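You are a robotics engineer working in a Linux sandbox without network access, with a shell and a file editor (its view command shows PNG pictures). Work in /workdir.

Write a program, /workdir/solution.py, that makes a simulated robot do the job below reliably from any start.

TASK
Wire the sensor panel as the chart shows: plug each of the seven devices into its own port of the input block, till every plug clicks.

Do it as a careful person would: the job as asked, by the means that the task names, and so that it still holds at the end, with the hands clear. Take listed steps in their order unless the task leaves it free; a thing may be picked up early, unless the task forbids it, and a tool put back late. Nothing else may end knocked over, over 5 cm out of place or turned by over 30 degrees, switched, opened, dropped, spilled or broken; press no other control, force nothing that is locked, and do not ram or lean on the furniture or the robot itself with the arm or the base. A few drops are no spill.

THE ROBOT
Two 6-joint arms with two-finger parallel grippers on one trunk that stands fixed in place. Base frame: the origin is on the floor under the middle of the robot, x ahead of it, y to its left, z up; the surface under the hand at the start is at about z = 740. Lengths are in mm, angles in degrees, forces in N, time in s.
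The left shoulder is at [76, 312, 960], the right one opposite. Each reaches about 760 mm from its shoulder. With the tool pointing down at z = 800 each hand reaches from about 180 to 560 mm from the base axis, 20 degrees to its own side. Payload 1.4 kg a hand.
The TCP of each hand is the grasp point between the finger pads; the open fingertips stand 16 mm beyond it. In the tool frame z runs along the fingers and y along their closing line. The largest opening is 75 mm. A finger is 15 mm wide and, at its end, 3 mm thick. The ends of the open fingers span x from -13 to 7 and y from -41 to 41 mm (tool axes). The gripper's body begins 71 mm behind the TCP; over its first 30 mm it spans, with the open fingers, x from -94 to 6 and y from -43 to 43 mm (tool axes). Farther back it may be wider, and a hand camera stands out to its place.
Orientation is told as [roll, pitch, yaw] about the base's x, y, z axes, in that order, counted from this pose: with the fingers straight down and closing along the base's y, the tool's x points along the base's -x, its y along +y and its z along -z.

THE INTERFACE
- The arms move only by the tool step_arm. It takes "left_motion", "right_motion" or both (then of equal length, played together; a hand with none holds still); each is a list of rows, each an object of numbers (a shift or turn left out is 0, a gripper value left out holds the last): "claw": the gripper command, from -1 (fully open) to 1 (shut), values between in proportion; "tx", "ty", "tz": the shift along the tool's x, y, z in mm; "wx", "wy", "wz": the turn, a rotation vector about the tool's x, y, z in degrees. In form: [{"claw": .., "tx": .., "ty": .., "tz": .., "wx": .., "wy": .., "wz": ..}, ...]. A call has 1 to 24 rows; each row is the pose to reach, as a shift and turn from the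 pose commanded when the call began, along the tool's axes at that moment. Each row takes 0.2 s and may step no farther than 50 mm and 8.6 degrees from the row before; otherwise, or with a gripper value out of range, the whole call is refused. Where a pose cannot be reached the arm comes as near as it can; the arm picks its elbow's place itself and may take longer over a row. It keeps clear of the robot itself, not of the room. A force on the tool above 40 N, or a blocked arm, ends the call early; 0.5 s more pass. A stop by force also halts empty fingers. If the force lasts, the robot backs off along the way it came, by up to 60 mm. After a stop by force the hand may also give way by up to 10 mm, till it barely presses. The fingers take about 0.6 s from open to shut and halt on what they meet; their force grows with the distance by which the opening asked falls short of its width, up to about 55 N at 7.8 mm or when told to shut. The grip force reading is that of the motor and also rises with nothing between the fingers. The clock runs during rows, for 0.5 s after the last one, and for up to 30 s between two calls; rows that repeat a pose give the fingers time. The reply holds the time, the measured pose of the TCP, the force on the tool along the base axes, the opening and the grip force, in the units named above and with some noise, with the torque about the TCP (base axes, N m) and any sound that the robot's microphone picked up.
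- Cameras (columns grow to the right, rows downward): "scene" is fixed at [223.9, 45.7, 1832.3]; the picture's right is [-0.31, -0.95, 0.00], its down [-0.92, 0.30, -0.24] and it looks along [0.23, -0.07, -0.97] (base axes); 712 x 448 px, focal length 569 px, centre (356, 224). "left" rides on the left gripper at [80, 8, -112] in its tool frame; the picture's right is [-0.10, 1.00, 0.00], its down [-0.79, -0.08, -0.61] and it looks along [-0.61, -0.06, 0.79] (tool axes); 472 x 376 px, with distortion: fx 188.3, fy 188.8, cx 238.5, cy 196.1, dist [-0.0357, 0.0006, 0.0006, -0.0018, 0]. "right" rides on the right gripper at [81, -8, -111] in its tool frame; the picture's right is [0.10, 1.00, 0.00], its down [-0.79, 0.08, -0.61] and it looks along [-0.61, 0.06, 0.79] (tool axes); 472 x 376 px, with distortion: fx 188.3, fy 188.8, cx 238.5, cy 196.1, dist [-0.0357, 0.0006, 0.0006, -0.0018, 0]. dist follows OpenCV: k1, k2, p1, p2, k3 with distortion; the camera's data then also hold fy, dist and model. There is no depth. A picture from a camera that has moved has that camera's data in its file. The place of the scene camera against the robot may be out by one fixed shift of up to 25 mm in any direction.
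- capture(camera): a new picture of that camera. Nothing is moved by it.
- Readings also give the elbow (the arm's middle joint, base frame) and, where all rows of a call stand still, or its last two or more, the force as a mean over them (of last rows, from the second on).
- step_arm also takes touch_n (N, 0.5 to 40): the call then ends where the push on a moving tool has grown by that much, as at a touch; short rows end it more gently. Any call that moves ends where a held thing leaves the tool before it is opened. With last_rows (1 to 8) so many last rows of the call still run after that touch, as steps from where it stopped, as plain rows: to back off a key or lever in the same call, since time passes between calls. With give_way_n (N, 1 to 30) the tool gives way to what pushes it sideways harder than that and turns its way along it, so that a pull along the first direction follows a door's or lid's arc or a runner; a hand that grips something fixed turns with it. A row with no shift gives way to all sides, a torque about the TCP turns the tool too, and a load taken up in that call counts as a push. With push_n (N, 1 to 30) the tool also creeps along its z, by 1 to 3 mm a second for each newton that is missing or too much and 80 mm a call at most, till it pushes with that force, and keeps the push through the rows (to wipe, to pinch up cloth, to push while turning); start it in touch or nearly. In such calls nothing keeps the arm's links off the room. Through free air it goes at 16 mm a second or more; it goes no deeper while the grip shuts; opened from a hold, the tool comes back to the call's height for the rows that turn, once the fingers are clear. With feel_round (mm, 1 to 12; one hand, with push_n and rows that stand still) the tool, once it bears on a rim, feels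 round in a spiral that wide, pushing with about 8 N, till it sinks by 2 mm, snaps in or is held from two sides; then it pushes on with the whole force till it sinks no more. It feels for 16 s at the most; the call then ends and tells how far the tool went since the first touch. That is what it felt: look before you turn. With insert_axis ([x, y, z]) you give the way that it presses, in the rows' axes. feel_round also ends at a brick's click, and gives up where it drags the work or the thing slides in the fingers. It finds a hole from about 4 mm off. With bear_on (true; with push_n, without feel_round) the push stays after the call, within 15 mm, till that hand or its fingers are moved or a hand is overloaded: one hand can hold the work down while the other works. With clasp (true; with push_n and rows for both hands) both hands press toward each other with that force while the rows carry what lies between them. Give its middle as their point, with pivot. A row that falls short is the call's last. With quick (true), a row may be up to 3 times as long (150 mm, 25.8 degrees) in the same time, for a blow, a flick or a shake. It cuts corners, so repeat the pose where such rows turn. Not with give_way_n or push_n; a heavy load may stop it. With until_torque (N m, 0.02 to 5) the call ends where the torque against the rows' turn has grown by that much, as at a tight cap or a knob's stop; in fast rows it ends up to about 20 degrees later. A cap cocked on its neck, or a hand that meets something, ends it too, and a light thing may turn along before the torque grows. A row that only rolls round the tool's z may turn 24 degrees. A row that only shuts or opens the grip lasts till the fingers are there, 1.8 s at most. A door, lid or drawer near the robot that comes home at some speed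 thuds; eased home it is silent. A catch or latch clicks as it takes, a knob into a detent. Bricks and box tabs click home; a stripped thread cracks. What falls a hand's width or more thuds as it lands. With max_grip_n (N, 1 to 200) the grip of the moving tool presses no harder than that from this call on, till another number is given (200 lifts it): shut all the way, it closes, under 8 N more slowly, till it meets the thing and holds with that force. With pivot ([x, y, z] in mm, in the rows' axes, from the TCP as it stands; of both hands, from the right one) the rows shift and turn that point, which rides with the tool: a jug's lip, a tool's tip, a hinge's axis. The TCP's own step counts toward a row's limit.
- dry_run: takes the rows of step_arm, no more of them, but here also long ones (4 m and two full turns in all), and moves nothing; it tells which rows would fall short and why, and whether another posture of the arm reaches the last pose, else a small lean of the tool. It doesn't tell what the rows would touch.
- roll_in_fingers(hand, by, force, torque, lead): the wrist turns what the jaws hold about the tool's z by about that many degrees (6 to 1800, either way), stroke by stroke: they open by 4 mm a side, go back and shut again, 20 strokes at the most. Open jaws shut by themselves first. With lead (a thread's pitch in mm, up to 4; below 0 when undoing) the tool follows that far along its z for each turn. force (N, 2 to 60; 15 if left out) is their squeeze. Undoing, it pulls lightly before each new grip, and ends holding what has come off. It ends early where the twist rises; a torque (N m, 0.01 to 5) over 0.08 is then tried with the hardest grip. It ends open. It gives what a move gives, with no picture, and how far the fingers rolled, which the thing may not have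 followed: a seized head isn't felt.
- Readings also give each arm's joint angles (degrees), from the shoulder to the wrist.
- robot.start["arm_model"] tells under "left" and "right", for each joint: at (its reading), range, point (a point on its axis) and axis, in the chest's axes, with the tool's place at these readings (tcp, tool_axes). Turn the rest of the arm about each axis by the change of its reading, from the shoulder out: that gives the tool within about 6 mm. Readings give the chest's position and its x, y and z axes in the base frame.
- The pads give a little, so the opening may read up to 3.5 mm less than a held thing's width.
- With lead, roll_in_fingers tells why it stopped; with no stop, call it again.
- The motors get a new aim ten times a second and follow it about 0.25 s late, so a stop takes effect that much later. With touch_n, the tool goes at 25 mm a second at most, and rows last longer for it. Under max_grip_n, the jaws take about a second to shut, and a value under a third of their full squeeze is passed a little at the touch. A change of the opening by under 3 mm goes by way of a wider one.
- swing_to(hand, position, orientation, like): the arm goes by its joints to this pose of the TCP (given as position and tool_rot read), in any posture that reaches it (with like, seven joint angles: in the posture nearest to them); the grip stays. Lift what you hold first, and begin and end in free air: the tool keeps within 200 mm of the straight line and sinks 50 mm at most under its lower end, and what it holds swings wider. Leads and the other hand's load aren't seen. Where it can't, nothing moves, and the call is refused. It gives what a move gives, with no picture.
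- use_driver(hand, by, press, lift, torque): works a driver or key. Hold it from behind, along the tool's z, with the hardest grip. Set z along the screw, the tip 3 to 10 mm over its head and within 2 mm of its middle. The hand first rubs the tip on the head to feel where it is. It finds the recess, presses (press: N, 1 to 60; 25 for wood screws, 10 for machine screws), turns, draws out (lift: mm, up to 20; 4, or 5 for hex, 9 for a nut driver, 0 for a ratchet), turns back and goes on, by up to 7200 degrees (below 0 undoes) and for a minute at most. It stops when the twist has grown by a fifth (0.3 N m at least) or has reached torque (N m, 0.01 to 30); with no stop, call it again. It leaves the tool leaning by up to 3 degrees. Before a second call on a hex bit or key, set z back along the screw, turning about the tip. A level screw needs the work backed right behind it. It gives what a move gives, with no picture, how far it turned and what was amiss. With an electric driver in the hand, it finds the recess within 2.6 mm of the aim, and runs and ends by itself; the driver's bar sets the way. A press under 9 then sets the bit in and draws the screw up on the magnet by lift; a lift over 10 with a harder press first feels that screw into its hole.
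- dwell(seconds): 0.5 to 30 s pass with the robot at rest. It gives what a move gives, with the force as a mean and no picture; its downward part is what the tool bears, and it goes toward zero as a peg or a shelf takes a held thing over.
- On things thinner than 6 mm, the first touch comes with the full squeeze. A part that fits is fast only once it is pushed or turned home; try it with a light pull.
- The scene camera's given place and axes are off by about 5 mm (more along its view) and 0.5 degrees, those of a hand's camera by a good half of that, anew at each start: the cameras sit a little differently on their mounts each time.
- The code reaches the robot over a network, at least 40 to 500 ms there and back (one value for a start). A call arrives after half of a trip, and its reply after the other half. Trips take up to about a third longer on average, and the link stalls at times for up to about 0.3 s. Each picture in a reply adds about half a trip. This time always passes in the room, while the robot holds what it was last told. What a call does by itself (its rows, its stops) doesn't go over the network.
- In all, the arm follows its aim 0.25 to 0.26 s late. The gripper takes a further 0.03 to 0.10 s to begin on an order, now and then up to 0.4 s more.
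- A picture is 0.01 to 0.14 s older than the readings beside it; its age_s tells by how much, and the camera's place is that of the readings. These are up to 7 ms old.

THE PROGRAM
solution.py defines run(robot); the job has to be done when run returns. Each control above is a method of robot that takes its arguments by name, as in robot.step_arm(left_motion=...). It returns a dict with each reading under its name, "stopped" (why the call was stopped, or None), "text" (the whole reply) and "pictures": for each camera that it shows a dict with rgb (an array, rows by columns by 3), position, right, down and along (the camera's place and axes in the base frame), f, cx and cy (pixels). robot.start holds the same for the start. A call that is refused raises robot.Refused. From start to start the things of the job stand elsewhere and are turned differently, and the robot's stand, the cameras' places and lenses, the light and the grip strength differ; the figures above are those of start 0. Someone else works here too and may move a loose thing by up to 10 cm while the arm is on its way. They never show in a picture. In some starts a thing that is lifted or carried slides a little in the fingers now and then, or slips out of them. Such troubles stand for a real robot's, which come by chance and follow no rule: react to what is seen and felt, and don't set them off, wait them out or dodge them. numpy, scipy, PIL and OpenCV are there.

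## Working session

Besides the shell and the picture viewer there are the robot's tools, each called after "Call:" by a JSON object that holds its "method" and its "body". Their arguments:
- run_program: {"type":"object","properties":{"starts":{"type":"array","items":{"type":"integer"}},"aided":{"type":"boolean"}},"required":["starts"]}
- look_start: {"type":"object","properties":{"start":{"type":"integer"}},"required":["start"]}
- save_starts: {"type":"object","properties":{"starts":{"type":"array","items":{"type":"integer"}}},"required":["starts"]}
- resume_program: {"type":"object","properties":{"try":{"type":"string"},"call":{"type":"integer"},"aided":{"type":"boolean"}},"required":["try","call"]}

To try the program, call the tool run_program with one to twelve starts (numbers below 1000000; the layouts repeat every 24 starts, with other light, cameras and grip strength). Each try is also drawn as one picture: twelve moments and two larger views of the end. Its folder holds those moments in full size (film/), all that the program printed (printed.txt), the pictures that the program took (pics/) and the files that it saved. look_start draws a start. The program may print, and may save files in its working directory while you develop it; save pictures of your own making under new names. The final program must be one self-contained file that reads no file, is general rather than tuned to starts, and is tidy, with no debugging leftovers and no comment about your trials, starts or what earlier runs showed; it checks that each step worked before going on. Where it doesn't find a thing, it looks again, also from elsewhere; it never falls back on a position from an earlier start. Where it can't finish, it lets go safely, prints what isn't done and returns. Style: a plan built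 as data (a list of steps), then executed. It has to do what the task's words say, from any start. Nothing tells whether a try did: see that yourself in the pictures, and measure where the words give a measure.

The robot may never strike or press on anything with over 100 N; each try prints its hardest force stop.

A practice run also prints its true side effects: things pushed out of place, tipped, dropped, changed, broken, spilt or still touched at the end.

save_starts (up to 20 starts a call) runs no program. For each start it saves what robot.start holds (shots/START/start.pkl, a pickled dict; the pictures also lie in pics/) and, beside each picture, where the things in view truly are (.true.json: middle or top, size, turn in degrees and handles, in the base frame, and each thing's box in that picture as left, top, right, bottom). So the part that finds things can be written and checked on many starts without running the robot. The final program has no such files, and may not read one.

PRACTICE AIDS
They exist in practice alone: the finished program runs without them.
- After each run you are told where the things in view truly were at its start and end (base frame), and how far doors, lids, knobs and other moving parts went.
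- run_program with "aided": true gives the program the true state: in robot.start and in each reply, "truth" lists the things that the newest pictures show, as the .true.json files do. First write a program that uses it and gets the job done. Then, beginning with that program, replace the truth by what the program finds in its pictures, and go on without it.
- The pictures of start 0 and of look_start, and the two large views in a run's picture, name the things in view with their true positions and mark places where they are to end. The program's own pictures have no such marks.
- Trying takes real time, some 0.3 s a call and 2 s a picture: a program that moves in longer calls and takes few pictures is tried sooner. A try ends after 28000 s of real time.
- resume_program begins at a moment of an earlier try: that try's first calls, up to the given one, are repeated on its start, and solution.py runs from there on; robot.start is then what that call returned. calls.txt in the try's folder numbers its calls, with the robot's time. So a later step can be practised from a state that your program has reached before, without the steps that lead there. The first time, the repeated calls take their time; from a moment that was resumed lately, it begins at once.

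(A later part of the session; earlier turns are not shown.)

```bash
cd /workdir && cat src/g_arm* src/h_bench*
```

```text
class Arm:
    """One arm. Its readings are off by degrees, so each picture of the panel teaches a model of where it truly is.

    Poses that go in and out of this class are true ones, in the panel's frame.
    """

    LINK_MASS = np.array([1.5, 1.0, 0.45, 0.35, 0.8])
    YIELD = np.degrees(1 / np.array([80, 80, 80, 40, 10, 10]))      # degrees per N m
    MOST_LEAD = 120.0       # an aim that is farther from the hand counts as a blocked arm
    IDLE_FRICTION = np.array([0.42, 0.33, 0.38, 0.68, 0.72, 0.78])      # degrees by which an unloaded joint trails its aim
    # Prior spread of the model: the panel's place; each joint's offset, flex under load and play; the camera's mount.
    SPREAD = np.r_[25, 25, 8, 0.008, 0.008, 0.08, np.radians([1, 1.5, 1.5, 3, 3, 3]), np.radians([0.01, 0.15, 0.3, 0.8, 0.8, 0.01]),
                   np.radians([0.15] * 6), [1.5] * 3, [0.005] * 3]

    def __init__(self, robot, side):
        self.robot, self.side, self.sign = robot, side, 1 if side == 'left' else -1
        self.chain = Chain(robot.start, side)
        self.base = pose(np.eye(3), [-AHEAD, 0, -TABLE_Z])      # the robot's base in the panel's frame
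        self.model, self.sightings, self.drift = np.zeros(len(self.SPREAD)), [], np.zeros(6)
        self.sag, self.stickiness = np.zeros(6), np.ones(6)
        self.table_level = 120.0
        self.aim, self.aim_is_sure, self.clicked = None, False, False
        self.take(robot.start)
        self.rest = np.array([0.0, 20, 115, 60, 90, 0])
        self.told_mount = self.mount = inv(self.reading) @ View(robot.start['pictures'][side]).told

    def take(self, reply):
        turn = Rotation.from_euler('xyz', reply[self.side + '_tool_rot'], degrees=True).as_matrix()
        self.reading = pose(turn @ DOWN_POSE, reply[self.side + '_position'])
        self.aim = self.reading if self.aim is None else self.aim
        self.gap = reply[self.side + '_finger_gap']
        self.joints = list(reply[self.side + '_joint angles'])
        self.q = self.chain.solve(self.reading, np.array(self.joints)[Chain.JOINTS], 0)[0]
        self.trail = self.chain.solve(self.aim, self.q, 0)[0] - self.q

    # ---- where the hand truly is

    def load(self, q):
        """Rough torque of the arm's weight on each joint."""
        F, P, A = self.chain.forward(q)
        lever = np.array([(P[1] + P[2]) / 2, (P[2] + P[3]) / 2, (P[3] + P[4]) / 2, P[4], 0.7 * P[5] + 0.3 * F[:3, 3]]) - P[:, None]
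        reach = lever[..., 0] * A[:, None, 1] - lever[..., 1] * A[:, None, 0]
        return np.triu(reach, -1) @ self.LINK_MASS * 9.81e-3

    def camera(self, q, play, with_jacobian=False):
        m, load = self.model, self.load(q)
        F, P, A = self.chain.forward(q + np.degrees(m[6:12] + m[12:18] * load + m[18:24] * play))
        B = nudged(np.eye(4), m[:6]) @ self.base
        C = B @ F @ self.mount @ nudged(np.eye(4), m[24:])
        if not with_jacobian:
            return C
        A, R, eye, zero = A @ B[:3, :3].T, C[:3, :3], np.eye(3), np.zeros((3, 3))
        joints = np.vstack([np.cross(A, C[:3, 3] - placed(B, P)).T, A.T])
        return C, np.hstack([np.block([[eye, np.cross(eye, C[:3, 3] - m[:3]).T], [zero, eye]]),
                             joints, joints * load, joints * play, np.block([[R, zero], [zero, R]])])

    def learn(self, T, information):
        covariance = 0.4 * np.linalg.inv(information + 1e-6 * np.eye(6)) + np.diag([0.5] * 3 + [0.003] * 3) ** 2
        self.sightings.append((self.q, self.play(), T, np.linalg.inv(covariance)))
        for _ in range(4 if len(self.sightings) < 4 else 1):
            H = np.diag(self.SPREAD ** -2.0)
            g = -H @ self.model
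            for q, play, seen, weight in self.sightings[:8] + self.sightings[8:][-60:]:
                C, J = self.camera(q, play, True)
                error = difference(C, seen)
                weight = weight / (1 + (len(self.sightings) > 3) * (error @ weight @ error) / 25)
                H, g = H + J.T @ weight @ J, g + J.T @ weight @ error
            self.model = self.model + np.linalg.solve(H, g)

    def play(self):
        return np.clip(self.trail / 0.5, -1, 1)

    def tool(self, q=None):
        camera = self.camera(self.q, self.play()) if q is None else self.camera(q, np.zeros(6))
        return nudged(camera, self.drift) @ inv(self.mount)

    def joints_for(self, T, q=None, margin=4.0):
        """Joint readings that put the tool at T, or None."""
        q = self.q if q is None else q
        for allowed in (30, 5, 1):
            q, miss = self.chain.solve(self.chain.forward(q)[0] @ inv(self.tool(q)) @ T, q, margin)
            if miss > allowed:
                return None
        return q

    # ---- looking

    def snapshot(self):
        view = View(self.robot.capture(camera=self.side)['pictures'][self.side])
        view.blind = view.cover(hand_silhouette(self.gap), 2, self.mount)
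        view.table_level = self.table_level = view.table_level or self.table_level
        q = self.chain.solve(view.told @ inv(self.told_mount), self.q, 0)[0]
        self.q, self.trail = q, self.trail + self.q - q
        return view

    def look(self, without=()):
        """A picture with the true pose of its camera; `without` names sockets that are plugged."""
        view = self.snapshot()
        expected = self.camera(self.q, self.play())
        if len(self.sightings) < 4:
            T, share, information = lock_on_panel(view, expected, without)
        else:
            spread = (3, 0.015) if len(self.sightings) < 8 else (1.2, 0.005)
            T, share, information = PANEL.track(view, expected, [5, 4, 3, 2, 2], spread, without)
            if 0 < share < 0.5:
                wider = PANEL.track(view, expected, [12, 10, 8, 6, 4, 3, 2, 2], (6, 0.03), without)
                T, share, information = wider if wider[1] > share + 0.15 else (T, share, information)
        view.locked, self.drift = share > (0.6 if len(self.sightings) < 4 else 0.42), np.zeros(6)
        if view.locked:
            self.learn(T, information)
            self.drift = difference(self.camera(self.q, self.play()), T)
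        view.T = nudged(self.camera(self.q, self.play()), self.drift)
        note(f'look {self.side} share {share:.2f} surprise', difference(expected, T) * [1, 1, 1, 57.3, 57.3, 57.3]); keep(self, view) #DEV
        return view

    def find_fingers(self, views):
        """Corrects the camera's mount from pictures of the open fingers. Tells whether they were seen."""
        outline, fits = finger_outline(self.gap), []
        for view in views:
            view.blind = np.zeros_like(view.blind)
            fits.append(outline.track(view, self.told_mount, [9, 8, 6, 5, 4, 3, 2, 2], (3, 0.004)))
        offsets = [difference(self.told_mount, T) for T, share, _ in fits if share > 0.6]
        note('fingers', [(round(f[1], 2), difference(self.told_mount, f[0])[:3]) for f in fits]) #DEV
        if offsets:
            self.mount = nudged(self.told_mount, np.median(offsets, 0))
        return bool(offsets)

    # ---- moving

    def confirm_aim(self):
        """Rows count from the robot's commanded pose, which no reading tells. A swing to where the hand is sets it."""
        angles = Rotation.from_matrix(self.reading[:3, :3] @ DOWN_POSE).as_euler('xyz', degrees=True)
        try:
            reply = self.robot.swing_to(hand=self.side, position=self.reading[:3, 3].tolist(), orientation=angles.tolist(), like=self.joints)
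        except self.robot.Refused as why:
            note('swing refused', why) #DEV
            return
        self.aim, self.aim_is_sure = self.reading, not reply['stopped']
        self.take(reply)

    def send(self, aims, gap=None, **options):
        """Plays the aims (poses as the robot reads them), split into rows of allowed length. Returns the last reply."""
        poses = [self.aim]
        for aim in aims:
            last, (mm, degrees) = poses[-1], apart(poses[-1], aim)
            parts = math.ceil(max(mm / 48, degrees / 8.3, 1e-6))
            poses += [between(last, aim, (i + 1) / parts) for i in range(parts)]
        for first in range(1, len(poses), 24):
            part = poses[first:first + 24]
            rows = [dict(zip(('tx', 'ty', 'tz', 'wx', 'wy', 'wz'), np.r_[D[:3, 3], np.degrees(rotvec(D[:3, :3]))].round(4).tolist()))
                    for D in inv(self.aim) @ np.array(part)]
            if gap is not None:
                rows = [{**row, 'claw': float(np.clip(1 - 2 * gap / MAX_GAP, -1, 1))} for row in rows]
            reply = self.robot.step_arm(**{self.side + '_motion': rows}, **options)
            reply['cut'] = bool(reply['stopped']) or 'out of reach' in reply['text']
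            self.aim, self.aim_is_sure = (None, False) if reply['cut'] else (part[-1], self.aim_is_sure)
            self.take(reply)
            self.clicked = self.clicked or 'snap' in reply['text']
            if reply['cut']:
                break
        return reply

    def friction(self, q, torque=0.0):
        """Degrees by which each joint trails a moving aim."""
        return self.stickiness * (self.IDLE_FRICTION + 0.16 * self.YIELD * np.abs(self.load(q) + torque))

    def aim_at(self, q):
        return self.chain.forward(np.clip(q + self.sag, self.chain.low + 1, self.chain.high - 1))[0]

    def follow(self, path, gap=None, speed=1.0, free=True, **options):
        """Goes through the joint waypoints, each joint's aim leading by its friction. `free`: it ends in free air."""
        if not self.aim_is_sure:
            self.confirm_aim()
        aims, before = [], self.q
        for q in path:
            step = q - before
            mm, degrees = apart(self.chain.forward(before)[0], self.chain.forward(q)[0])
            count = max(1, math.ceil(max(mm / 42, degrees / 7.5, np.abs(step).max() / 9) / speed))
            way = np.clip(step / 0.12, -1, 1)
            lead = way * self.friction(q)
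            aims += [self.aim_at(before + share * step + lead) for share in np.arange(1, count + 1) / count]
            before = q
        reply = self.send(aims + aims[-1:], gap, **options)
        miss = np.clip(before - self.q, -1, 1)
        note('  follow', int(free), 'miss', before - self.q, 'way', way.round(), 'sag', self.sag, 'stick', self.stickiness, 'q', self.q.round(), 'F', reply[self.side + '_ft_force']); _dump(('move', dict(call=_DEV['calls'], side=self.side, free=free, cut=reply['cut'], q=self.q, goal=before, way=way, step=step, trail=self.trail, load=self.load(self.q), F=reply[self.side + '_ft_force']))) #DEV
        if free and not reply['cut']:
            self.sag = np.clip(0.9 * self.sag + 0.45 * miss, -1.5, 1.5)
            self.stickiness = np.clip(self.stickiness + 0.08 * miss * way, 0.6, 1.6)
        return reply

    def leaning(self, T, point, force):
        """The aim that holds the tool at T while its `point` presses with this force: the joints are springs."""
        q = self.joints_for(T, margin=1.0)
        q = self.q if q is None else q
        F, origins, axes = self.chain.forward(q)
        torque = np.cross(axes, placed(F, point) - origins) @ (self.base[:3, :3].T @ force) / 1000
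        aims = (self.aim_at(q + share * self.YIELD * torque) for share in np.arange(1, 0, -0.04))
        return next((aim for aim in aims if apart(aim, self.reading)[0] < self.MOST_LEAD), self.aim)

    def ease_through(self, aims, rows):
        stops = [self.aim, *aims]
        return self.send([between(a, b, share) for a, b in zip(stops, aims) for share in np.arange(1, rows + 1) / rows] + aims[-1:] * 2)

    def relax(self):
        return self.ease_through([self.aim_at(self.q)], 3)

    def straight(self, A, B, q):
        """Joint waypoints along the straight line from A to B, or None."""
        path = []
        for T in glide(A, B, 40, 15):
            q = self.joints_for(T, q, margin=2.5)
            if q is None:
                return None
            path.append(q)
        return path

    def line(self, T, **options):
        """Goes straight to T. Tells whether the move ran to its end."""
        path = self.straight(self.tool(), T, self.q)
        if path is None: note('line unreachable') #DEV
        return path is not None and not self.follow(path, **options)['cut']

    def grip(self, gap, **options):
        return self.send([self.aim] * 3, gap, **options)


# ---------------------------------------------------------------- what stands in the way

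SEATED_DEPTH, TETHER = 11.0, 240.0


def colour_of(socket):
    return {**DEVICES, **PORTS}[socket][2]


def standing(socket):
    return Plug(colour_of(socket), SOCKETS[socket] - SEATED_DEPTH * UP, -UP)


def arch(a, b):
    """The likely course of a cable from plug a to plug b."""
    s = np.linspace(0, 1, 40)[:, None]
    ends = a.at(PLUG_LENGTH), b.at(PLUG_LENGTH)
    curves = [(1 - s) ** 3 * ends[0] + 3 * (1 - s) ** 2 * s * (ends[0] - pull * a.axis) + 3 * (1 - s) * s ** 2 * (ends[1] - pull * b.axis)
              + s ** 3 * ends[1] for pull in range(20, 200, 15)]
    return min(curves, key=lambda curve: abs(np.linalg.norm(np.diff(curve, axis=0), axis=1).sum() - CABLE_LENGTH))


class Bench:
    """The table as last seen: the panel, the plugs and cables, and tall things such as the chart."""

    CELL = 4.0
    XS, YS = np.arange(-320, 400, CELL), np.arange(-600, 601, CELL)
    CELLS = grid(XS, YS, [0]).reshape(len(XS), len(YS), 3)
    ON_PANEL = (np.abs(CELLS[..., :2]) < np.add(PLATE, 12)).all(2)

    def __init__(self):
        self.plugged = []
        self.arches = {}
        self.loose = {1: [], -1: []}
        self.failed_grips = []
        self.seen_bare = np.zeros(self.ON_PANEL.shape, bool)
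        self.note_table([])
        self.arrange()

    def note_table(self, views):
        """Whatever is beyond the panel and has never shown the table's blue counts as a tall thing."""
        for view in views:
            uv = view.project(self.CELLS)
            self.seen_bare |= (sample(view.channel['yellow'], uv) < view.table_tone / 2) & view.shows(uv)
        bare = cv2.morphologyEx(self.seen_bare.astype(np.uint8), cv2.MORPH_OPEN, np.ones((2, 2)), borderValue=0)
        self.top = cv2.morphologyEx(bare | self.ON_PANEL, cv2.MORPH_CLOSE, np.ones((9, 9))) > 0
        tall = (~self.top & (self.CELLS[..., 0] > PLATE[0] + 45)).astype(np.uint8)
        self.from_tall = self.CELL * (cv2.distanceTransform(1 - tall, cv2.DIST_L2, 5) - cv2.distanceTransform(tall, cv2.DIST_L2, 5))
        self.from_edge = self.CELL * cv2.distanceTransform((self.top & ~self.ON_PANEL).astype(np.uint8), cv2.DIST_L2, 5)

    def lookup(self, plan, points):
        return sample(plan, (points[..., 1::-1] - [self.YS[0], self.XS[0]]) / self.CELL)

    def arrange(self, but=None):
        """Gathers the obstacles, leaving out one plug and its cable."""
        def tree(parts):
            return cKDTree(np.vstack([[0, 0, -500], *parts]))
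        backs, loose = np.arange(6, 50, 5.0), [plug for plug in self.loose[1] + self.loose[-1] if plug is not but]
        cables = np.vstack([[0, 0, -500], *[plug.cable for plug in loose], *self.arches.values()])
        if but is not None:
            cables = cables[cdist(cables, but.cable[:22]).min(1) > 7]
        self.fixed = tree([standing(socket).at(backs) for socket in self.plugged] + [centre - 7 * UP for centre in [*SOCKETS.values(), CAP]])
        self.movable, self.bendable = tree([plug.at(backs) for plug in loose]), tree([cables])

    def lift(self, plug):
        """Forgets a plug that the hand has taken, with the rest of its lead."""
        for side, plugs in self.loose.items():
            self.loose[side] = [other for other in plugs if other is not plug and np.linalg.norm(other.at(PLUG_LENGTH) - plug.cable[-1]) > 8]
        self.arrange()

    def room(self, poses, balls):
        """For each pose of these balls: their distance from fixed things, from loose plugs and from cables (up to 20 mm)."""
        poses, nearest = np.array(poses), np.full((3, len(poses)), 20.0)
        for radius in np.unique(balls[:, 3]):
            some = balls[balls[:, 3] == radius, :3]
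            points = (some @ poses[:, :3, :3].transpose(0, 2, 1) + poses[:, None, :3, 3]).reshape(-1, 3)
            fingertip = np.tile((some[:, 2] > 0) & (radius == 0), len(poses))      # these may graze
            fixed, movable, bendable = (tree.query(points, distance_upper_bound=radius + 29)[0] for tree in (self.fixed, self.movable, self.bendable))
            from_tall = self.lookup(self.from_tall, points)
            fixed = np.min([np.minimum(points[:, 2], PANEL.distance(points)) + 6 * fingertip, fixed - 8.5 + 3 * fingertip,
                            np.maximum(from_tall, (points[:, 2] - 70 + 2 * from_tall) / 2.2) - 6], 0)
            distances = np.array([fixed, movable - 8, bendable - CABLE_RADIUS]) - radius
            nearest = np.minimum(nearest, distances.reshape(3, len(poses), -1).min(2))
        return nearest.T

    def crowding(self, poses, balls, margins):
        """For each pose a cost that grows as the balls come nearer than the margins; about 10 at a touch."""
        short = np.maximum(1 - self.room(poses, balls) / margins, 0)
        return (np.minimum(short, [99, 2, 1.5]) ** 2) @ [16.0, 5.0, 1.5]
```

```bash
cd /workdir && cat src/i_planning*
```

```text
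# ---------------------------------------------------------------- choosing grips and ways

OPEN_GAP, NARROW_GAP, HOLD_GAP, RELEASE_GAP, GRIP_BACK = 32.0, 24.0, 14.0, 28.0, 33.0
ABOVE_PLUG, ABOVE_SOCKET = 45.0, 22.0
LAID_RADIUS, HANG_RADIUS, HANG_HEIGHT = 182.0, 250.0, 345.0      # of a lead's free end about the socket of its other end


@dataclass
class Grip:
    plug: Plug              # for a grip on the cable: a plug in line with the cable at that place
    back: float             # how far behind the plug's tip the pads are
    tool: np.ndarray
    gap: float = OPEN_GAP
    cost: float = 0.0
    way: object = None #DEV


def moved(plug, T):
    return Plug(plug.colour, placed(T, plug.tip), T[:3, :3] @ plug.axis, plug.score)


def laden_balls(held):
    backs = np.arange(5, PLUG_LENGTH, 8)
    return np.vstack([hand_balls(HOLD_GAP), np.c_[held.at(backs), plug_radius(backs) - 3]])


def grip_on(plug, back, lean, roll, skew, gap):
    """`lean` lies between fingers and plug, with the camera on the nose's side; `roll` is about the plug, `skew` across it."""
    closing = rot(plug.axis, roll) @ unit(np.cross(plug.axis, UP))
    over = np.cross(closing, plug.axis)
    c, s = math.cos(math.radians(lean)), math.sin(math.radians(lean))
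    R = rot(over, skew) @ np.stack([s * plug.axis + c * over, closing, c * plug.axis - s * over], 1)
    fingertips = hand_balls(gap)[hand_balls(gap)[:, 2] > 12, :3]
    lowest = plug.at(back)[2] + ((fingertips - PAD) @ R[2]).min()
    return Grip(plug, back, pose(R, plug.at(back) + np.clip(-lowest, -2.5, 2.5) * over - R @ PAD), gap)


def socket_grips(plug):
    """Grips that leave the hand clear of the panel when the plug points down."""
    ideal = float(np.clip(59 + 0.6 * rise_of(plug.axis), 48, 62))
    for lean, roll, skew, gap in grid([ideal, min(ideal + 4, 63), ideal - 4], [0, -8, 8, -16, 16], [0, -10, 10, -20, 20, -28, 28], [OPEN_GAP, NARROW_GAP]):
        if gap == OPEN_GAP or abs(skew) <= 10:
            grip = grip_on(plug, GRIP_BACK, lean, roll, skew, gap)
            grip.cost = ((lean - ideal) / 6) ** 2 + (roll / 10) ** 2 + (skew / 14) ** 2 + 2 * (gap < OPEN_GAP)
            grip.way = np.array([lean, roll, skew, gap]).round() #DEV
            yield grip


def moving_grips(plug, cable):
    """Grips from above, on the plug or on the cable behind it, that are good for putting the plug elsewhere."""
    places = [(plug, GRIP_BACK, OPEN_GAP, 0), (plug, GRIP_BACK, NARROW_GAP, 2)]
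    for i in range(2, min(len(cable) - 2, 20), 3):
        back, axis = PLUG_LENGTH + CABLE_STEP * i, unit(cable[i - 2] - cable[i + 2])
        places += [(Plug(plug.colour, cable[i] + back * axis, axis), back, NARROW_GAP, 4 + i / 2)] * bool(abs(axis[2]) < 0.85)
    for thing, back, gap, cost in places:
        for slope, roll, skew in grid([65, 85, 105, 125], [0, -18, 18], [0, -22, 22]):
            grip = grip_on(thing, back, slope + rise_of(thing.axis), roll, skew, gap)
            grip.cost = cost + ((slope - 85) / 30) ** 2 + (roll / 15) ** 2 + (skew / 14) ** 2
            grip.way = np.array([slope, roll, skew, gap, back]).round() #DEV
            yield grip


def best_grip(arm, bench, grips, limit):
    """The cheapest of these grips that the arm reaches and that costs less than the limit, or None."""
    grips, best = [grip for grip in grips if grip.cost < limit], None
    for gap in {grip.gap for grip in grips}:
        some = [grip for grip in grips if grip.gap == gap]
        costs = np.max([bench.crowding([shifted(grip.tool, height * UP) for grip in some], hand_balls(opening), [5, 6, 4])
                        for height, opening in ((0, gap), (0, HOLD_GAP + 4), (20, gap))], 0)
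        for grip, cost in zip(some, costs):
            grip.cost += cost + 6 * sum(math.exp(-np.hypot(*np.divide(apart(T, grip.tool), [12, 20])) ** 2) for T in bench.failed_grips)
    for grip in sorted(grips, key=lambda grip: grip.cost)[:70]:
        if grip.cost > limit:
            break
        q = arm.joints_for(grip.tool, arm.rest)
        if q is not None:
            grip.cost += (max(60 - q[2], 0) / 12) ** 2
            if grip.cost < limit and arm.joints_for(shifted(grip.tool, ABOVE_PLUG * UP), q) is not None:
                best, limit = grip, grip.cost
    return best


def resting_places(arm, bench, colour, socket=None):
    """Places on the table from which a plug is easy to take, cheapest first; `socket` holds the lead's other end."""
    if socket is None:
        x, y, pointing = grid(np.arange(-170, 120, 32), np.arange(230, 400, 33), [225, 255, 285]).T
        centres, costs = np.c_[x, arm.sign * y, 0 * x], ((pointing - 270) / 60) ** 2
    else:
        bearing = np.arange(55, 156, 5.0)
        centres, pointing, costs = SOCKETS[socket] + LAID_RADIUS * heading(arm.sign * bearing), bearing + 27, ((bearing - 100) / 30) ** 2
    centres[:, 2], axes = REST_HEIGHT, heading(arm.sign * pointing)
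    plugs = [Plug(colour, centre + GRIP_BACK * axis, axis) for centre, axis in zip(centres, axes)]
    spine = centres[:, None] + np.array([-20, 0, 25, 50])[:, None] * axes[:, None]
    for spare, weight in ((bench.lookup(bench.from_edge, spine) - 10, 12), (bench.movable.query(spine)[0] - 12, 12), (bench.bendable.query(spine)[0], 3)):
        costs = costs + weight * np.maximum(1 - spare.min(1) / 30, 0) ** 2
    ways = [[grip_on(plug, GRIP_BACK, 63, 0, skew, OPEN_GAP).tool for plug in plugs] for skew in (0, -18, 18)]
    costs = costs + np.min([bench.crowding(poses, hand_balls(OPEN_GAP), [12, 16, 4]) + 1.5 * (i > 0) for i, poses in enumerate(ways)], 0)
    places = []
    for index in np.argsort(costs)[:80]:
        q = arm.joints_for(ways[0][index], arm.rest)
        if q is not None:
            places.append((costs[index] + (max(65 - q[2], 0) / 12) ** 2, plugs[index]))
    return sorted(places, key=lambda place: place[0])


def lay_down_pose(arm, bench, held, socket=None):
    """The tool's pose that puts the held plug on a resting place, or None."""
    now = moved(held, arm.tool())
    lean, back = max(63.0, math.degrees(math.atan2(held.axis[0], held.axis[2]))), (held.tip - PAD) @ held.axis
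    places = resting_places(arm, bench, held.colour, socket)
    for cost, plug in sorted(places, key=lambda place: place[0] + np.linalg.norm(place[1].tip - now.tip) / 100):
        for height, slope in itertools.product((2, 10, 20, 35), (lean, 85)):
            T = shifted(grip_on(plug, back, slope, 0, 0, OPEN_GAP).tool, height * UP)
            if bench.room([T], hand_balls(OPEN_GAP))[0, 0] > 2 and arm.joints_for(T, arm.rest) is not None:
                note('lay down', plug.at(33).round(), round(bearing_of(plug.axis)), height, round(slope), round(cost, 1)) #DEV
                return T
    return None


def hang_pose(arm, bench, held, socket):
    """The tool's pose that lets the lead's free end dangle beyond its resting place, or None."""
    for cost, plug in resting_places(arm, bench, held.colour, socket)[:3]:
        over = SOCKETS[socket] + HANG_RADIUS * unit((plug.at(GRIP_BACK) - SOCKETS[socket]) * [1, 1, 0])
        for give in (0, -15, -30, -45, -60):
            R = upright(held, -10 * arm.sign, over, give)[:3, :3]
            tail = over * [1, 1, 0] + [-25 + 0.3 * give, 0, HANG_HEIGHT]
            T = pose(R, tail - R @ held.at(PLUG_LENGTH))
            q = arm.joints_for(T, arm.rest, margin=12.0)
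            if q is not None and arm.joints_for(shifted(T, -75 * UP), q, margin=8.0) is not None:
                note('hang for', plug.at(33).round(), round(cost, 1), 'give', give, q.round()) #DEV
                return T
    return None


def upright(held, yaw, tip, give=0.0):
    """The tool's pose that points the held plug down at `tip`; `give` lowers the camera's side by so many degrees."""
    R = tool_axes(yaw, 60)
    R = rot(R[:, 1], -give) @ Rotation.align_vectors([-UP], [R @ held.axis])[0].as_matrix() @ R
    return pose(R, tip - R @ held.tip)


def backed_off(T, yaw):
    return shifted(T, 15 * UP - 35 * heading(yaw))


def best_yaws(arm, bench, held, socket):
    """The directions from which the hand can push the held plug into the socket, cheapest first."""
    seat, choices = standing(socket).tip, []
    for yaw in np.arange(-110, 111, 5.0):
        hover, pushed = upright(held, yaw, SOCKETS[socket] + ABOVE_SOCKET * UP), upright(held, yaw, seat, give=3)
        q = arm.joints_for(pushed, arm.rest, margin=5.0)
        if q is not None and arm.joints_for(hover, q) is not None:
            leaving = [upright(held, yaw, seat), backed_off(upright(held, yaw, seat), yaw)]
            cost = bench.crowding([hover, pushed], hand_balls(HOLD_GAP), [9, 9, 14]).sum()
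            cost += bench.crowding(leaving, hand_balls(RELEASE_GAP), [6, 6, 8]).max()
            choices.append((cost + ((yaw + 20 * arm.sign) / 60) ** 2, yaw))
    note('yaws', [(int(y), round(c, 1)) for c, y in sorted(choices)[:6]]) #DEV
    return [yaw for _, yaw in sorted(choices)]


def route(arm, bench, goal, balls, strain=None):
    """Joint waypoints to the goal: straight, or by way of a place over each end. `strain` prices the pull on a cable."""
    def leg(A, B):
        poses = glide(A, B, 22, 10)
        cost = bench.crowding(poses, balls, [14, 12, 16]) + (0 if strain is None else np.array([strain(T) for T in poses]))
        return apart(A, B)[0] / 60 + cost.sum()

    def ways_out(T):
        back = unit(np.cross(UP, T[:3, 1]))
        places = [shifted(T, height * UP + aside) for height in (0, 40, 85, 130, 175) if T[2, 3] + height < 290 or not height
                  for aside in (np.zeros(3), 60 * back, [-70, 0, 0], [-140, 0, 0])]
        return [(leg(T, place), place) for place in places if arm.joints_for(place, arm.rest) is not None] or [(0, T)]

    def walk(stops):
        path = [arm.q]
        for A, B in zip(stops, stops[1:]):
            part = arm.straight(A, B, path[-1])
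            if part is None:
                return None
            path += part
        return path[1:]

    start = arm.tool()
    best_cost, best = leg(start, goal), walk([start, goal])
    if best and best_cost < apart(start, goal)[0] / 60 + 1.5:
        return best
    best_cost = best_cost if best else math.inf
    pairs = [(a + b, apart(A, B)[0] / 60, A, B) for (a, A), (b, B) in itertools.product(ways_out(start), ways_out(goal))]
    for ends, length, A, B in sorted(pairs, key=lambda pair: pair[0] + pair[1])[:150]:
        if ends + length > best_cost:
            break
        cost = ends + leg(A, B)
        path = walk([start, A, B, goal]) if cost < best_cost - 0.3 else None
        if path:
            best_cost, best = cost, path
    note('route cost', round(best_cost, 1), 'length', round(apart(start, goal)[0] / 60, 1)) #DEV
    return best
```

```bash
cd /workdir && cat src/j_actions*; cat dev/devtools.py
```

```text
# ---------------------------------------------------------------- the job

class Setback(Exception):
    """An attempt has failed; the step starts again from what the pictures show."""


# Places to look from, for the left hand (the right one mirrors them): yaw, tilt, position.
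REST = (0, 0, (-200, 440, 230))
FIRST_VIEWS = [(45, -5, (-40, 140, 200)), (90, -20, (10, 130, 170)), (0, 10, (-40, 80, 150)), (-40, 40, (-40, 170, 130)),
               (20, 0, (-80, 100, 220)), (60, -10, (0, 60, 210))]
SURVEY = [(-10, 25, (-110, 260, 185)), (70, -20, (-120, 260, 185)), (95, -20, (50, 260, 185)), (-60, 15, (10, 290, 185))]
ARCH_VIEWS = [(-15, 35, (-140, 140, 205))]


def link(links, a, others):
    """The best evidence that a cable joins this plug or socket to one of the others."""
    return max([0.0] + [links.get(pair, 0.0) for b in others for pair in ((a, b), (b, a))])


def free_end(socket, plugs, links):
    """Of these plugs the one, if any, whose cable leads to the socket."""
    tail = standing(socket).at(PLUG_LENGTH)
    ties = {plug: link(links, plug, [socket]) - 0.7 * link(links, plug, plugs) + 0.3 * plug.score - cdist([tail], plug.cable).min() / 300
            for plug in plugs if np.linalg.norm(plug.at(PLUG_LENGTH) - tail) < CABLE_LENGTH}
    note('ties', [(p.at(33).round(), round(t, 2)) for p, t in ties.items()]) #DEV
    return [plug for plug in ties if ties[plug] == max(ties.values()) and ties[plug] > -0.25]


def free_leads(plugs, links, sockets):
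    """Those of the plugs whose lead has no end in a socket; those whose other end is in sight, if there are any."""
    plugs = [plug for plug in plugs if link(links, plug, sockets) <= max(0.3, link(links, plug, plugs))]
    return [plug for plug in plugs if link(links, plug, plugs) > 0.2] or plugs


def station(arm, yaw, tilt, position):
    return pose(tool_axes(arm.sign * yaw, tilt), np.multiply(position, [1, arm.sign, 1]))


class Job:

    def __init__(self, robot):
        self.arms = {side: Arm(robot, side) for side in ('left', 'right')}
        self.bench = Bench()
        self.views = []

    # ---- getting about

    def look(self, arm):
        return arm.look(self.bench.plugged)

    def go(self, arm, goal, gap=None, held=None, strain=None, speed=1.0):
        """Takes the hand round the obstacles to the goal. Tells whether it got there."""
        balls = laden_balls(held) if held else hand_balls(max(gap or 0, 2 * round(arm.gap / 2)))
        path = route(arm, self.bench, goal, balls, strain)
        return path is not None and not arm.follow(path, gap, speed)['cut']

    def settle(self, arm, goal, point, allowed, tries=3):
        """Creeps up to the goal, until a point of the tool is off by less than `allowed` (along x, y and z of the tool's heading)."""
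        across = unit(goal[:3, 1] * [1, 1, 0])
        for left in range(tries, -1, -1):
            off = np.array([np.cross(across, UP), across, UP]) @ (placed(arm.tool(), point) - placed(goal, point))
            note('settle', off) #DEV
            if (np.abs(off) < allowed).all() or not left:
                return off
            arm.line(goal, speed=0.3)

    def rest(self, side):
        arm = self.arms[side]
        goal = station(arm, *REST)
        if apart(arm.tool(), goal)[0] > 80:
            self.bench.arrange()
            if not self.go(arm, goal):
                arm.follow([arm.joints_for(goal, arm.rest)])
        return apart(arm.tool(), goal)[0] < 100

    def find_panel(self, side):
        """Learns where the panel is for this arm, and where the fingers are for its camera."""
        arm, views = self.arms[side], []
        for place in FIRST_VIEWS:
            q = arm.joints_for(station(arm, *place), arm.rest)
            if q is None:
                continue
            arm.follow([q], MAX_GAP)
            if not arm.sightings:
                view = arm.snapshot()
                T, share, _ = find_panel(view, TABLE_Z)
                note('first lock', share, inv(T @ inv(view.told))[:3, 3]) #DEV
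                if share < 0.6:
                    continue
                panel = view.told @ inv(T)
                turn = math.degrees(math.atan2(panel[1, 0], panel[0, 0]))
                arm.base = inv(pose(rot(UP, turn), [*panel[:2, 3], TABLE_Z]))
            views.append(self.look(arm))
            if len(arm.sightings) >= 4:
                break
        self.bench.note_table([view for view in views if view.locked])
        return len(arm.sightings) >= 2 and arm.find_fingers(views)

    def survey(self, arm, colours, places):
        """Looks over this arm's side of the table. Gives the loose plugs, and for each the evidence of where its cable ends."""
        bench = self.bench
        bench.arrange()
        if apart(arm.tool(), station(arm, *places[-1]))[0] < apart(arm.tool(), station(arm, *places[0]))[0]:
            places = places[::-1]
        self.views = []
        for place in places:
            if self.go(arm, station(arm, *place), 0.0):
                self.views.append(self.look(arm))
        bench.note_table(self.views)
        area = Bench.CELLS[bench.top & (arm.sign * Bench.CELLS[..., 1] > -40)][:, :2]
        bench.loose[arm.sign], links = [], {}
        for colour in colours:
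            plugs = find_plugs(self.views, colour, area, [standing(socket) for socket in bench.plugged])
            sockets = [socket for socket in bench.plugged if colour_of(socket) == colour and not any(socket in pair for pair in bench.arches)]
            ends, names = plugs + [standing(socket) for socket in sockets], plugs + sockets
            for name, plug in zip(names, ends):
                endings, loose_end = trace_cable(self.views, plug, ends)
                links.update({(name, names[number]): evidence for number, (evidence, _) in endings.items()})
                plug.cable = max(endings.values(), key=lambda ending: ending[0], default=loose_end)[1]
            bench.loose[arm.sign] += plugs
        number = {plug: i for i, plug in enumerate(bench.loose[arm.sign])} #DEV
        note('survey', [(i, p.colour[0], round(p.score, 2), *p.at(33).round().astype(int), round(bearing_of(p.axis)), round(rise_of(p.axis))) for p, i in number.items()], {(number.get(a, a), number.get(b, b)): round(float(v), 2) for (a, b), v in links.items()}) #DEV
        keep_scene(self, arm) #DEV
        return bench.loose[arm.sign], links

    # ---- handling a plug

    def choose(self, arm, plugs):
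        """A plug and a grip on it: one for a socket if there is any, else one to move the plug. Far leads go first."""
        for for_socket in (True, False):
            choices = []
            for plug in plugs:
                self.bench.arrange(but=plug)
                grip = best_grip(arm, self.bench, *((socket_grips(plug), 12) if for_socket else (moving_grips(plug, plug.cable), 40)))
                choices += [(grip.cost - 5 * plug.score - plug.tip[0] / 30, plug, grip)] if grip else []
            note('choices', for_socket, [(p.at(33)[:2].round(), g.way, round(g.cost, 1)) for _, p, g in choices]) #DEV
            if choices:
                note('chosen', min(choices, key=lambda choice: choice[0])[2].way) #DEV
                return *min(choices, key=lambda choice: choice[0])[1:], for_socket
        raise Setback('no plug can be taken')

    def refit(self, arm, plug, grip, earlier_views):
        """Looks at the plug again, and gives the grip as it has to be now."""
        view = self.look(arm)
        if earlier_views:
            seen = fit_plug(earlier_views + [view] * 3, plug, 2.5, 6)
        else:
            seen = slide_plug(view, plug, unit([plug.axis, np.cross(plug.axis, UP)]), [3.0, 3.0], turn=6.0)
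        note('refit', seen.at(30) - plug.at(30), round(bearing_of(seen.axis) - bearing_of(plug.axis)), round(rise_of(seen.axis)), round(seen.score, 2), round(plug_score([view], seen), 2)) #DEV
        if plug_score([view], seen) < 0.2:
            if grip.plug is plug:
                raise Setback('the plug is not where it was')
            return grip
        R = Rotation.align_vectors([seen.axis], [plug.axis])[0].as_matrix()
        change = pose(R, seen.tip - R @ plug.tip) if grip.plug is plug else np.eye(4)
        plug.tip, plug.axis = seen.tip, seen.axis
        return replace(grip, tool=change @ grip.tool)

    def pick(self, arm, plug, grip):
        """Takes the plug and lifts it. Gives its pose in the tool's frame."""
        bench = self.bench
        bench.arrange()
        bench.failed_grips.append(grip.tool)
        if not self.go(arm, shifted(grip.tool, ABOVE_PLUG * UP), grip.gap):
            raise Setback('the way to the plug is blocked')
        grip = self.refit(arm, plug, grip, self.views)
        arm.line(shifted(grip.tool, 14 * UP), speed=0.4)
        grip = self.refit(arm, plug, grip, [])
        self.settle(arm, shifted(grip.tool, 12 * UP), PAD, [2.5, 2.5, 6], 2)
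        for deeper in (2, 7, 14):
            arm.line(shifted(grip.tool, -deeper * UP), speed=0.2, free=False)
            if arm.tool()[2, 3] < grip.tool[2, 3] + 1.5:
                break
        view = self.look(arm)
        note('at grip, tool off', arm.tool()[:3, 3] - grip.tool[:3, 3]) #DEV
        if arm.tool()[2, 3] > grip.tool[2, 3] + 6.5:
            raise Setback('a finger stands on something')
        lying = slide_plug(view, grip.plug, unit([plug.axis, np.cross(plug.axis, UP)]), [2.0, 2.0])
        lying = moved(lying if lying.score > 0.2 and grip.plug is plug else grip.plug, inv(arm.tool()))
        axis = unit(lying.axis * [1, 0, 1])
        held = Plug(plug.colour, lying.at(grip.back) * [1, 0, 1] + grip.back * axis, axis)
        note('held back', round((held.tip - PAD) @ axis, 1), 'deep', round(np.cross(axis, held.tip - PAD)[1], 1), 'side', lying.at(grip.back)[1].round(1), 'lean', round(math.degrees(math.atan2(axis[0], axis[2])))) #DEV
        truth('lying', arm, held) #DEV
        arm.grip(0)
        arm.line(shifted(arm.tool(), 30 * UP), speed=0.5)
        if grip.plug is plug:
            held = self.check_hold(arm, held)
        elif arm.gap < 1.5:
            raise Setback('the cable is not in the fingers')
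        bench.failed_grips.pop()
        bench.lift(plug)
        return held

    def check_hold(self, arm, held):
        """Looks how far the plug has slid along its axis; fails if it is not in the fingers."""
        view = self.look(arm)
        T = view.T @ inv(arm.mount)
        seen = moved(slide_plug(view, moved(held, T), (T[:3, :3] @ held.axis)[None], [5.0]), inv(T))
        note('hold gap', arm.gap, 'slide', round((seen.tip - held.tip) @ held.axis, 1), 'score', round(seen.score, 2), 'tip', seen.tip) #DEV
        truth('hold', arm, seen) #DEV
        if not 10 < arm.gap < 18.5:
            raise Setback('the plug is not in the fingers')
        return seen if seen.score > 0.25 else held

    def lay_out(self, arm, held, socket):
        """Lets the lead's free end dangle, and sets it down where the way to the socket will leave it easy to take."""
        watch('picked', self, arm) #DEV
        goal = hang_pose(arm, self.bench, held, socket)
        if goal is not None and self.go(arm, goal, held=held):
            watch('hung', self, arm) #DEV
            arm.line(shifted(goal, -75 * UP), speed=0.2)
            watch('sunk', self, arm) #DEV

    def insert(self, arm, held, socket, strain):
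        """Carries the held plug to the socket and pushes it home."""
        bench, mouth = self.bench, SOCKETS[socket]
        for yaw in best_yaws(arm, bench, held, socket)[:3]:
            if self.go(arm, upright(held, yaw, mouth + ABOVE_SOCKET * UP), held=held, strain=strain, speed=0.6):
                break
        else:
            raise Setback('the way to the socket is blocked')

        watch('hover', self, arm) #DEV

        def tip():
            return rot(UP, -yaw) @ (placed(arm.tool(), held.tip) - mouth)
        for ahead in (-2.5, -6, 1, -2.5, -9, 4):
            held = self.check_hold(arm, held)
            goal = upright(held, yaw, mouth + ahead * heading(yaw))
            arm.line(shifted(goal, 6 * UP), speed=0.3)
            self.look(arm)
            self.settle(arm, shifted(goal, 6 * UP), held.tip, [1.8, 1.0, 4])
            note('before', socket, 'yaw', yaw, 'ahead', ahead, 'tip', tip()) #DEV
            truth('before', arm, held, True) #DEV
            arm.clicked = False
            arm.line(shifted(goal, -12 * UP), speed=0.08, free=False)
            self.look(arm)
            note('lowered tip', tip(), 'axis', rot(UP, -yaw) @ arm.tool()[:3, :3] @ held.axis) #DEV
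            truth('lowered', arm, held) #DEV
            if np.hypot(*tip()[:2]) < (10 if tip()[2] < -3 else 4) and self.push_home(arm, held, yaw):
                break
            arm.line(shifted(arm.tool(), (14 - tip()[2]) * UP), speed=0.3, free=False)
        else:
            raise Setback('the plug does not click')
        bench.plugged.append(socket)
        arm.grip(RELEASE_GAP)
        arm.line(backed_off(arm.tool(), yaw), speed=0.5)

    def push_home(self, arm, held, yaw):
        """Pushes till the plug clicks, harder and rocking if need be. Tells whether it then stands a light pull."""
        start = placed(arm.tool(), held.tip)
        home = upright(held, yaw, start - 5 * UP)
        rocking = [upright(held, yaw + turn, start - 5 * UP, give) for turn, give in ((0, -5), (6, 0), (0, 3), (-6, 0), (0, -3))]
        for force, poses in ((18, [home]), (27, [home]), (27, rocking)):
            if not arm.clicked:
                reply = arm.ease_through([arm.leaning(T, held.tip, -force * UP) for T in poses], 8 if len(poses) == 1 else 4)
                note('pressed', force, len(poses), 'F', reply[arm.side + '_ft_force'], 'tip', placed(arm.tool(), held.tip) - start, arm.clicked) #DEV
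                truth('pressed', arm, held, True) #DEV
                if reply['cut']:
                    break
        arm.relax()
        pushed = arm.tool()
        arm.ease_through([arm.leaning(pushed, held.tip, 7 * UP)], 4)
        rise = arm.tool()[2, 3] - pushed[2, 3]
        note('pulled, rise', round(rise, 1)) #DEV
        arm.relax()
        return rise < 8 and arm.clicked

    def lay_down(self, arm, held, socket, strain):
        """Puts the held plug on the table; `socket` holds the lead's other end, if any does."""
        goal = lay_down_pose(arm, self.bench, held, socket)
        if goal is not None and self.go(arm, shifted(goal, 25 * UP), held=held, strain=strain, speed=0.6):
            arm.line(goal, speed=0.3, free=False)

    def let_go(self, arm):
        arm.grip(OPEN_GAP)
        arm.line(shifted(arm.tool(), 45 * UP), speed=0.5)

    def plug_in(self, socket, mate):
        """Plugs a lead into the socket: the one that hangs from the socket `mate` if that is plugged, else a free one."""
        side = 'left' if SOCKETS[socket][1] > 0 else 'right'
        arm, bench, colour = self.arms[side], self.bench, colour_of(socket)
        tethered = mate in bench.plugged
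        if socket in PORTS and not tethered: return False #DEV
        colours = {colour_of(device) for device, port in WIRING if SOCKETS[device][1] * arm.sign > 0 and port not in bench.plugged}
        self.rest('left' if side == 'right' else 'right')
        for attempt in range(5):
            held = None

            def strain(T):
                span = np.linalg.norm(placed(T, held.at(PLUG_LENGTH)) - standing(mate).at(PLUG_LENGTH))
                return (max(span - TETHER + 30, 0) / 10) ** 2 if tethered else 0.0
            try:
                plugs, links = self.survey(arm, sorted(colours), SURVEY + ARCH_VIEWS * tethered)
                wanted = [plug for plug in plugs if plug.colour == colour]
                wanted = free_end(mate, wanted, links) if tethered else free_leads(wanted, links, bench.plugged)
                plug, grip, for_socket = self.choose(arm, wanted)
                held = self.pick(arm, plug, grip)
                if not for_socket:
                    raise Setback('the plug lies awkwardly')
                if not tethered:
                    self.lay_out(arm, held, socket)
                self.insert(arm, held, socket, strain)
                if tethered:
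                    bench.arches[mate, socket] = arch(standing(mate), standing(socket))
                return True
            except Setback as setback:
                note('SETBACK', socket, setback) #DEV
                if held is not None and arm.gap > 1.5:
                    self.lay_down(arm, held, mate if tethered else None, strain)
                self.let_go(arm)
        return False


def make_plan():
    plan = [(step, side) for step in (Job.rest,) for side in ('left', 'right')]
    plan += [(step, side) for side in ('left', 'right') for step in (Job.find_panel, Job.rest)]
    for device, port in WIRING:
        plan += [(Job.plug_in, device, port), (Job.plug_in, port, device)]
    return plan + [(Job.rest, side) for side in ('left', 'right')]


def run(robot):
    job = Job(robot)
    for step, *arguments in make_plan():
        note('=== STEP', step.__name__, arguments) #DEV
        if not step(job, *arguments):
            print('Not done:', step.__name__, *arguments)
            if step is Job.find_panel:
                return


import pickle as _pickle, time as _time, traceback as _traceback
np.set_printoptions(precision=1, suppress=True, linewidth=250, legacy='1.25')
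_DEV = {'calls': 0, 't': 0, 'trace': None}


def note(*a):
    if _DEV['trace'] is None:
        _DEV['trace'] = open('trace.txt', 'w')
    text = ' '.join(np.array2string(x, precision=2 if np.abs(x).max() <= 1 else 1) if isinstance(x, np.ndarray) else str(x) for x in a).replace('array', '')
    print(f"#{_DEV['calls']} t{_DEV['t']:.0f} c{_time.process_time():.0f}", text, file=_DEV['trace'], flush=True)


def _dump(item):
    with open('views.pkl', 'ab') as f:
        _pickle.dump(item, f)


def keep(arm, view):
    view.call = _DEV['calls']
    _dump(('view', dict(call=view.call, side=arm.side, rgb=view.rgb.astype(np.uint8), T=view.T, focus=view.focus, centre=view.centre, dist=view.distortion,
                        state={k: v for k, v in vars(arm).items() if k not in ('robot', 'chain', 'sightings')}, gap=arm.gap, mount=arm.mount, locked=view.locked, level=view.table_level, base=arm.base, told=view.told, q=arm.q)))


def keep_scene(job, arm):
    b = job.bench
    _dump(('scene', dict(call=_DEV['calls'], side=arm.side, views=[v.call for v in job.views], plugs=[(p.colour, p.tip, p.axis, p.score) for p in b.loose[arm.sign]],
                         cables=[p.cable for p in b.loose[arm.sign]], plugged=list(b.plugged), arches=dict(b.arches), top=b.top, bare=b.seen_bare,
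                         arm={k: v for k, v in vars(arm).items() if k not in ('robot', 'chain')}, chain=vars(arm.chain))))


class _Spy:
    def __init__(self, robot):
        self._robot, self.start, self.Refused = robot, robot.start, robot.Refused

    def __getattr__(self, name):
        def call(**kw):
            r = getattr(self._robot, name)(**kw)
            _DEV['calls'] += 1
            _DEV['last'] = r
            _DEV['t'] = r.get('t', _DEV['t'])
            if name != 'capture':
                side = 'left' if 'left_motion' in kw or kw.get('hand') == 'left' else 'right'
                extra = [l for l in r['text'].split('\n') if not l.startswith(('left_', 'right_', 'chest', 't:', 'left joints', 'right joints', 'stops so far'))]
                options = {k: v for k, v in kw.items() if 'motion' not in k and k not in ('insert_axis', 'like', 'position', 'orientation')}
                if extra or options:
                    note('  call', name, side, 'F', r[side + '_ft_force'], 'gap', r[side + '_finger_gap'], options or '', [e[:150] for e in extra])
            return r
        return call


_run = run


def run(robot):
    try:
        _run(_Spy(robot))
    except Exception:
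        note(_traceback.format_exc())
        raise


def restore(robot, run, call):
    """Job state as it was at about this call of an earlier run."""
    import glob
    f, scenes, views = open(glob.glob(f'/workdir/runs/{run}/views.pkl')[0], 'rb'), [], []
    while True:
        try:
            kind, d = _pickle.load(f)
        except Exception:
            break
        if d['call'] <= call and kind != 'move':
            (scenes if kind == 'scene' else views).append(d)
    job = Job.__new__(Job)
    job.arms, job.bench, job.views = {}, Bench(), []
    for sc in scenes:
        arm = Arm.__new__(Arm)
        vars(arm).update(sc['arm'])
        arm.chain = Chain.__new__(Chain)
        vars(arm.chain).update(sc['chain'])
        for v in views:
            if v['side'] == arm.side and 'state' in v:
                vars(arm).update(v['state'])
        arm.robot, arm.aim, arm.aim_is_sure = robot, None, False
        arm.take(robot.start)
        job.arms[arm.side] = arm
        b = job.bench
        b.plugged, b.arches, b.seen_bare = list(sc['plugged']), dict(sc['arches']), sc['bare']
        b.loose[arm.sign] = [Plug(*p, c) for p, c in zip(sc['plugs'], sc['cables'])]
    job.bench.note_table([])
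    job.bench.arrange()
    _DEV['calls'] = call
    return job


def true_plug(arm, near):
    """The true plug nearest to this point of the panel frame."""
    near = placed(inv(arm.base), near)
    plugs = [t for t in _DEV['last'].get('truth', []) if t['name'].endswith('plug')]
    if not plugs:
        return None
    t = min(plugs, key=lambda t: np.linalg.norm(near - t['centre']))
    return t['centre'], 'tilt', t['tilt'], 'yaw', t['yaw'], t['foot_top_z']


cv2.setNumThreads(1)


def truth(name, arm, held, picture=False):
    if 'truth' not in arm.robot.start:
        return
    if picture:
        keep_quiet = arm.robot.capture(camera=arm.side)
    mine = moved(held, arm.tool())
    near = placed(inv(arm.base), mine.at(26.5))
    plugs = [t for t in _DEV['last'].get('truth', []) if t['name'].endswith('plug')]
    if plugs:
        t = min(plugs, key=lambda t: np.linalg.norm(near - t['centre']))
        note('TRUTH', repr((name, arm.side, mine.at(26.5).round(1).tolist(), mine.axis.round(3).tolist(), arm.tool()[:3, 1].round(3).tolist(), t['centre'], t['tilt'], t['yaw'], t['foot_top_z'])))


def watch(name, job, arm):
    if 'truth' not in arm.robot.start or job.bench.plugged and job.bench.plugged[-1] in DEVICES:
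        return
    r = arm.robot.capture(camera='scene')
    now = [(*placed(arm.base, t['centre']).round().astype(int).tolist(), int(t['yaw']), int(t['tilt'])) for t in r['truth'] if t['name'].endswith('plug')]
    old = _DEV.get('plugs', [])
    note('WATCH', name, [p for p in now if not old or min(np.linalg.norm(np.subtract(p[:3], o[:3])) for o in old) > 6])
    _DEV['plugs'] = now
```

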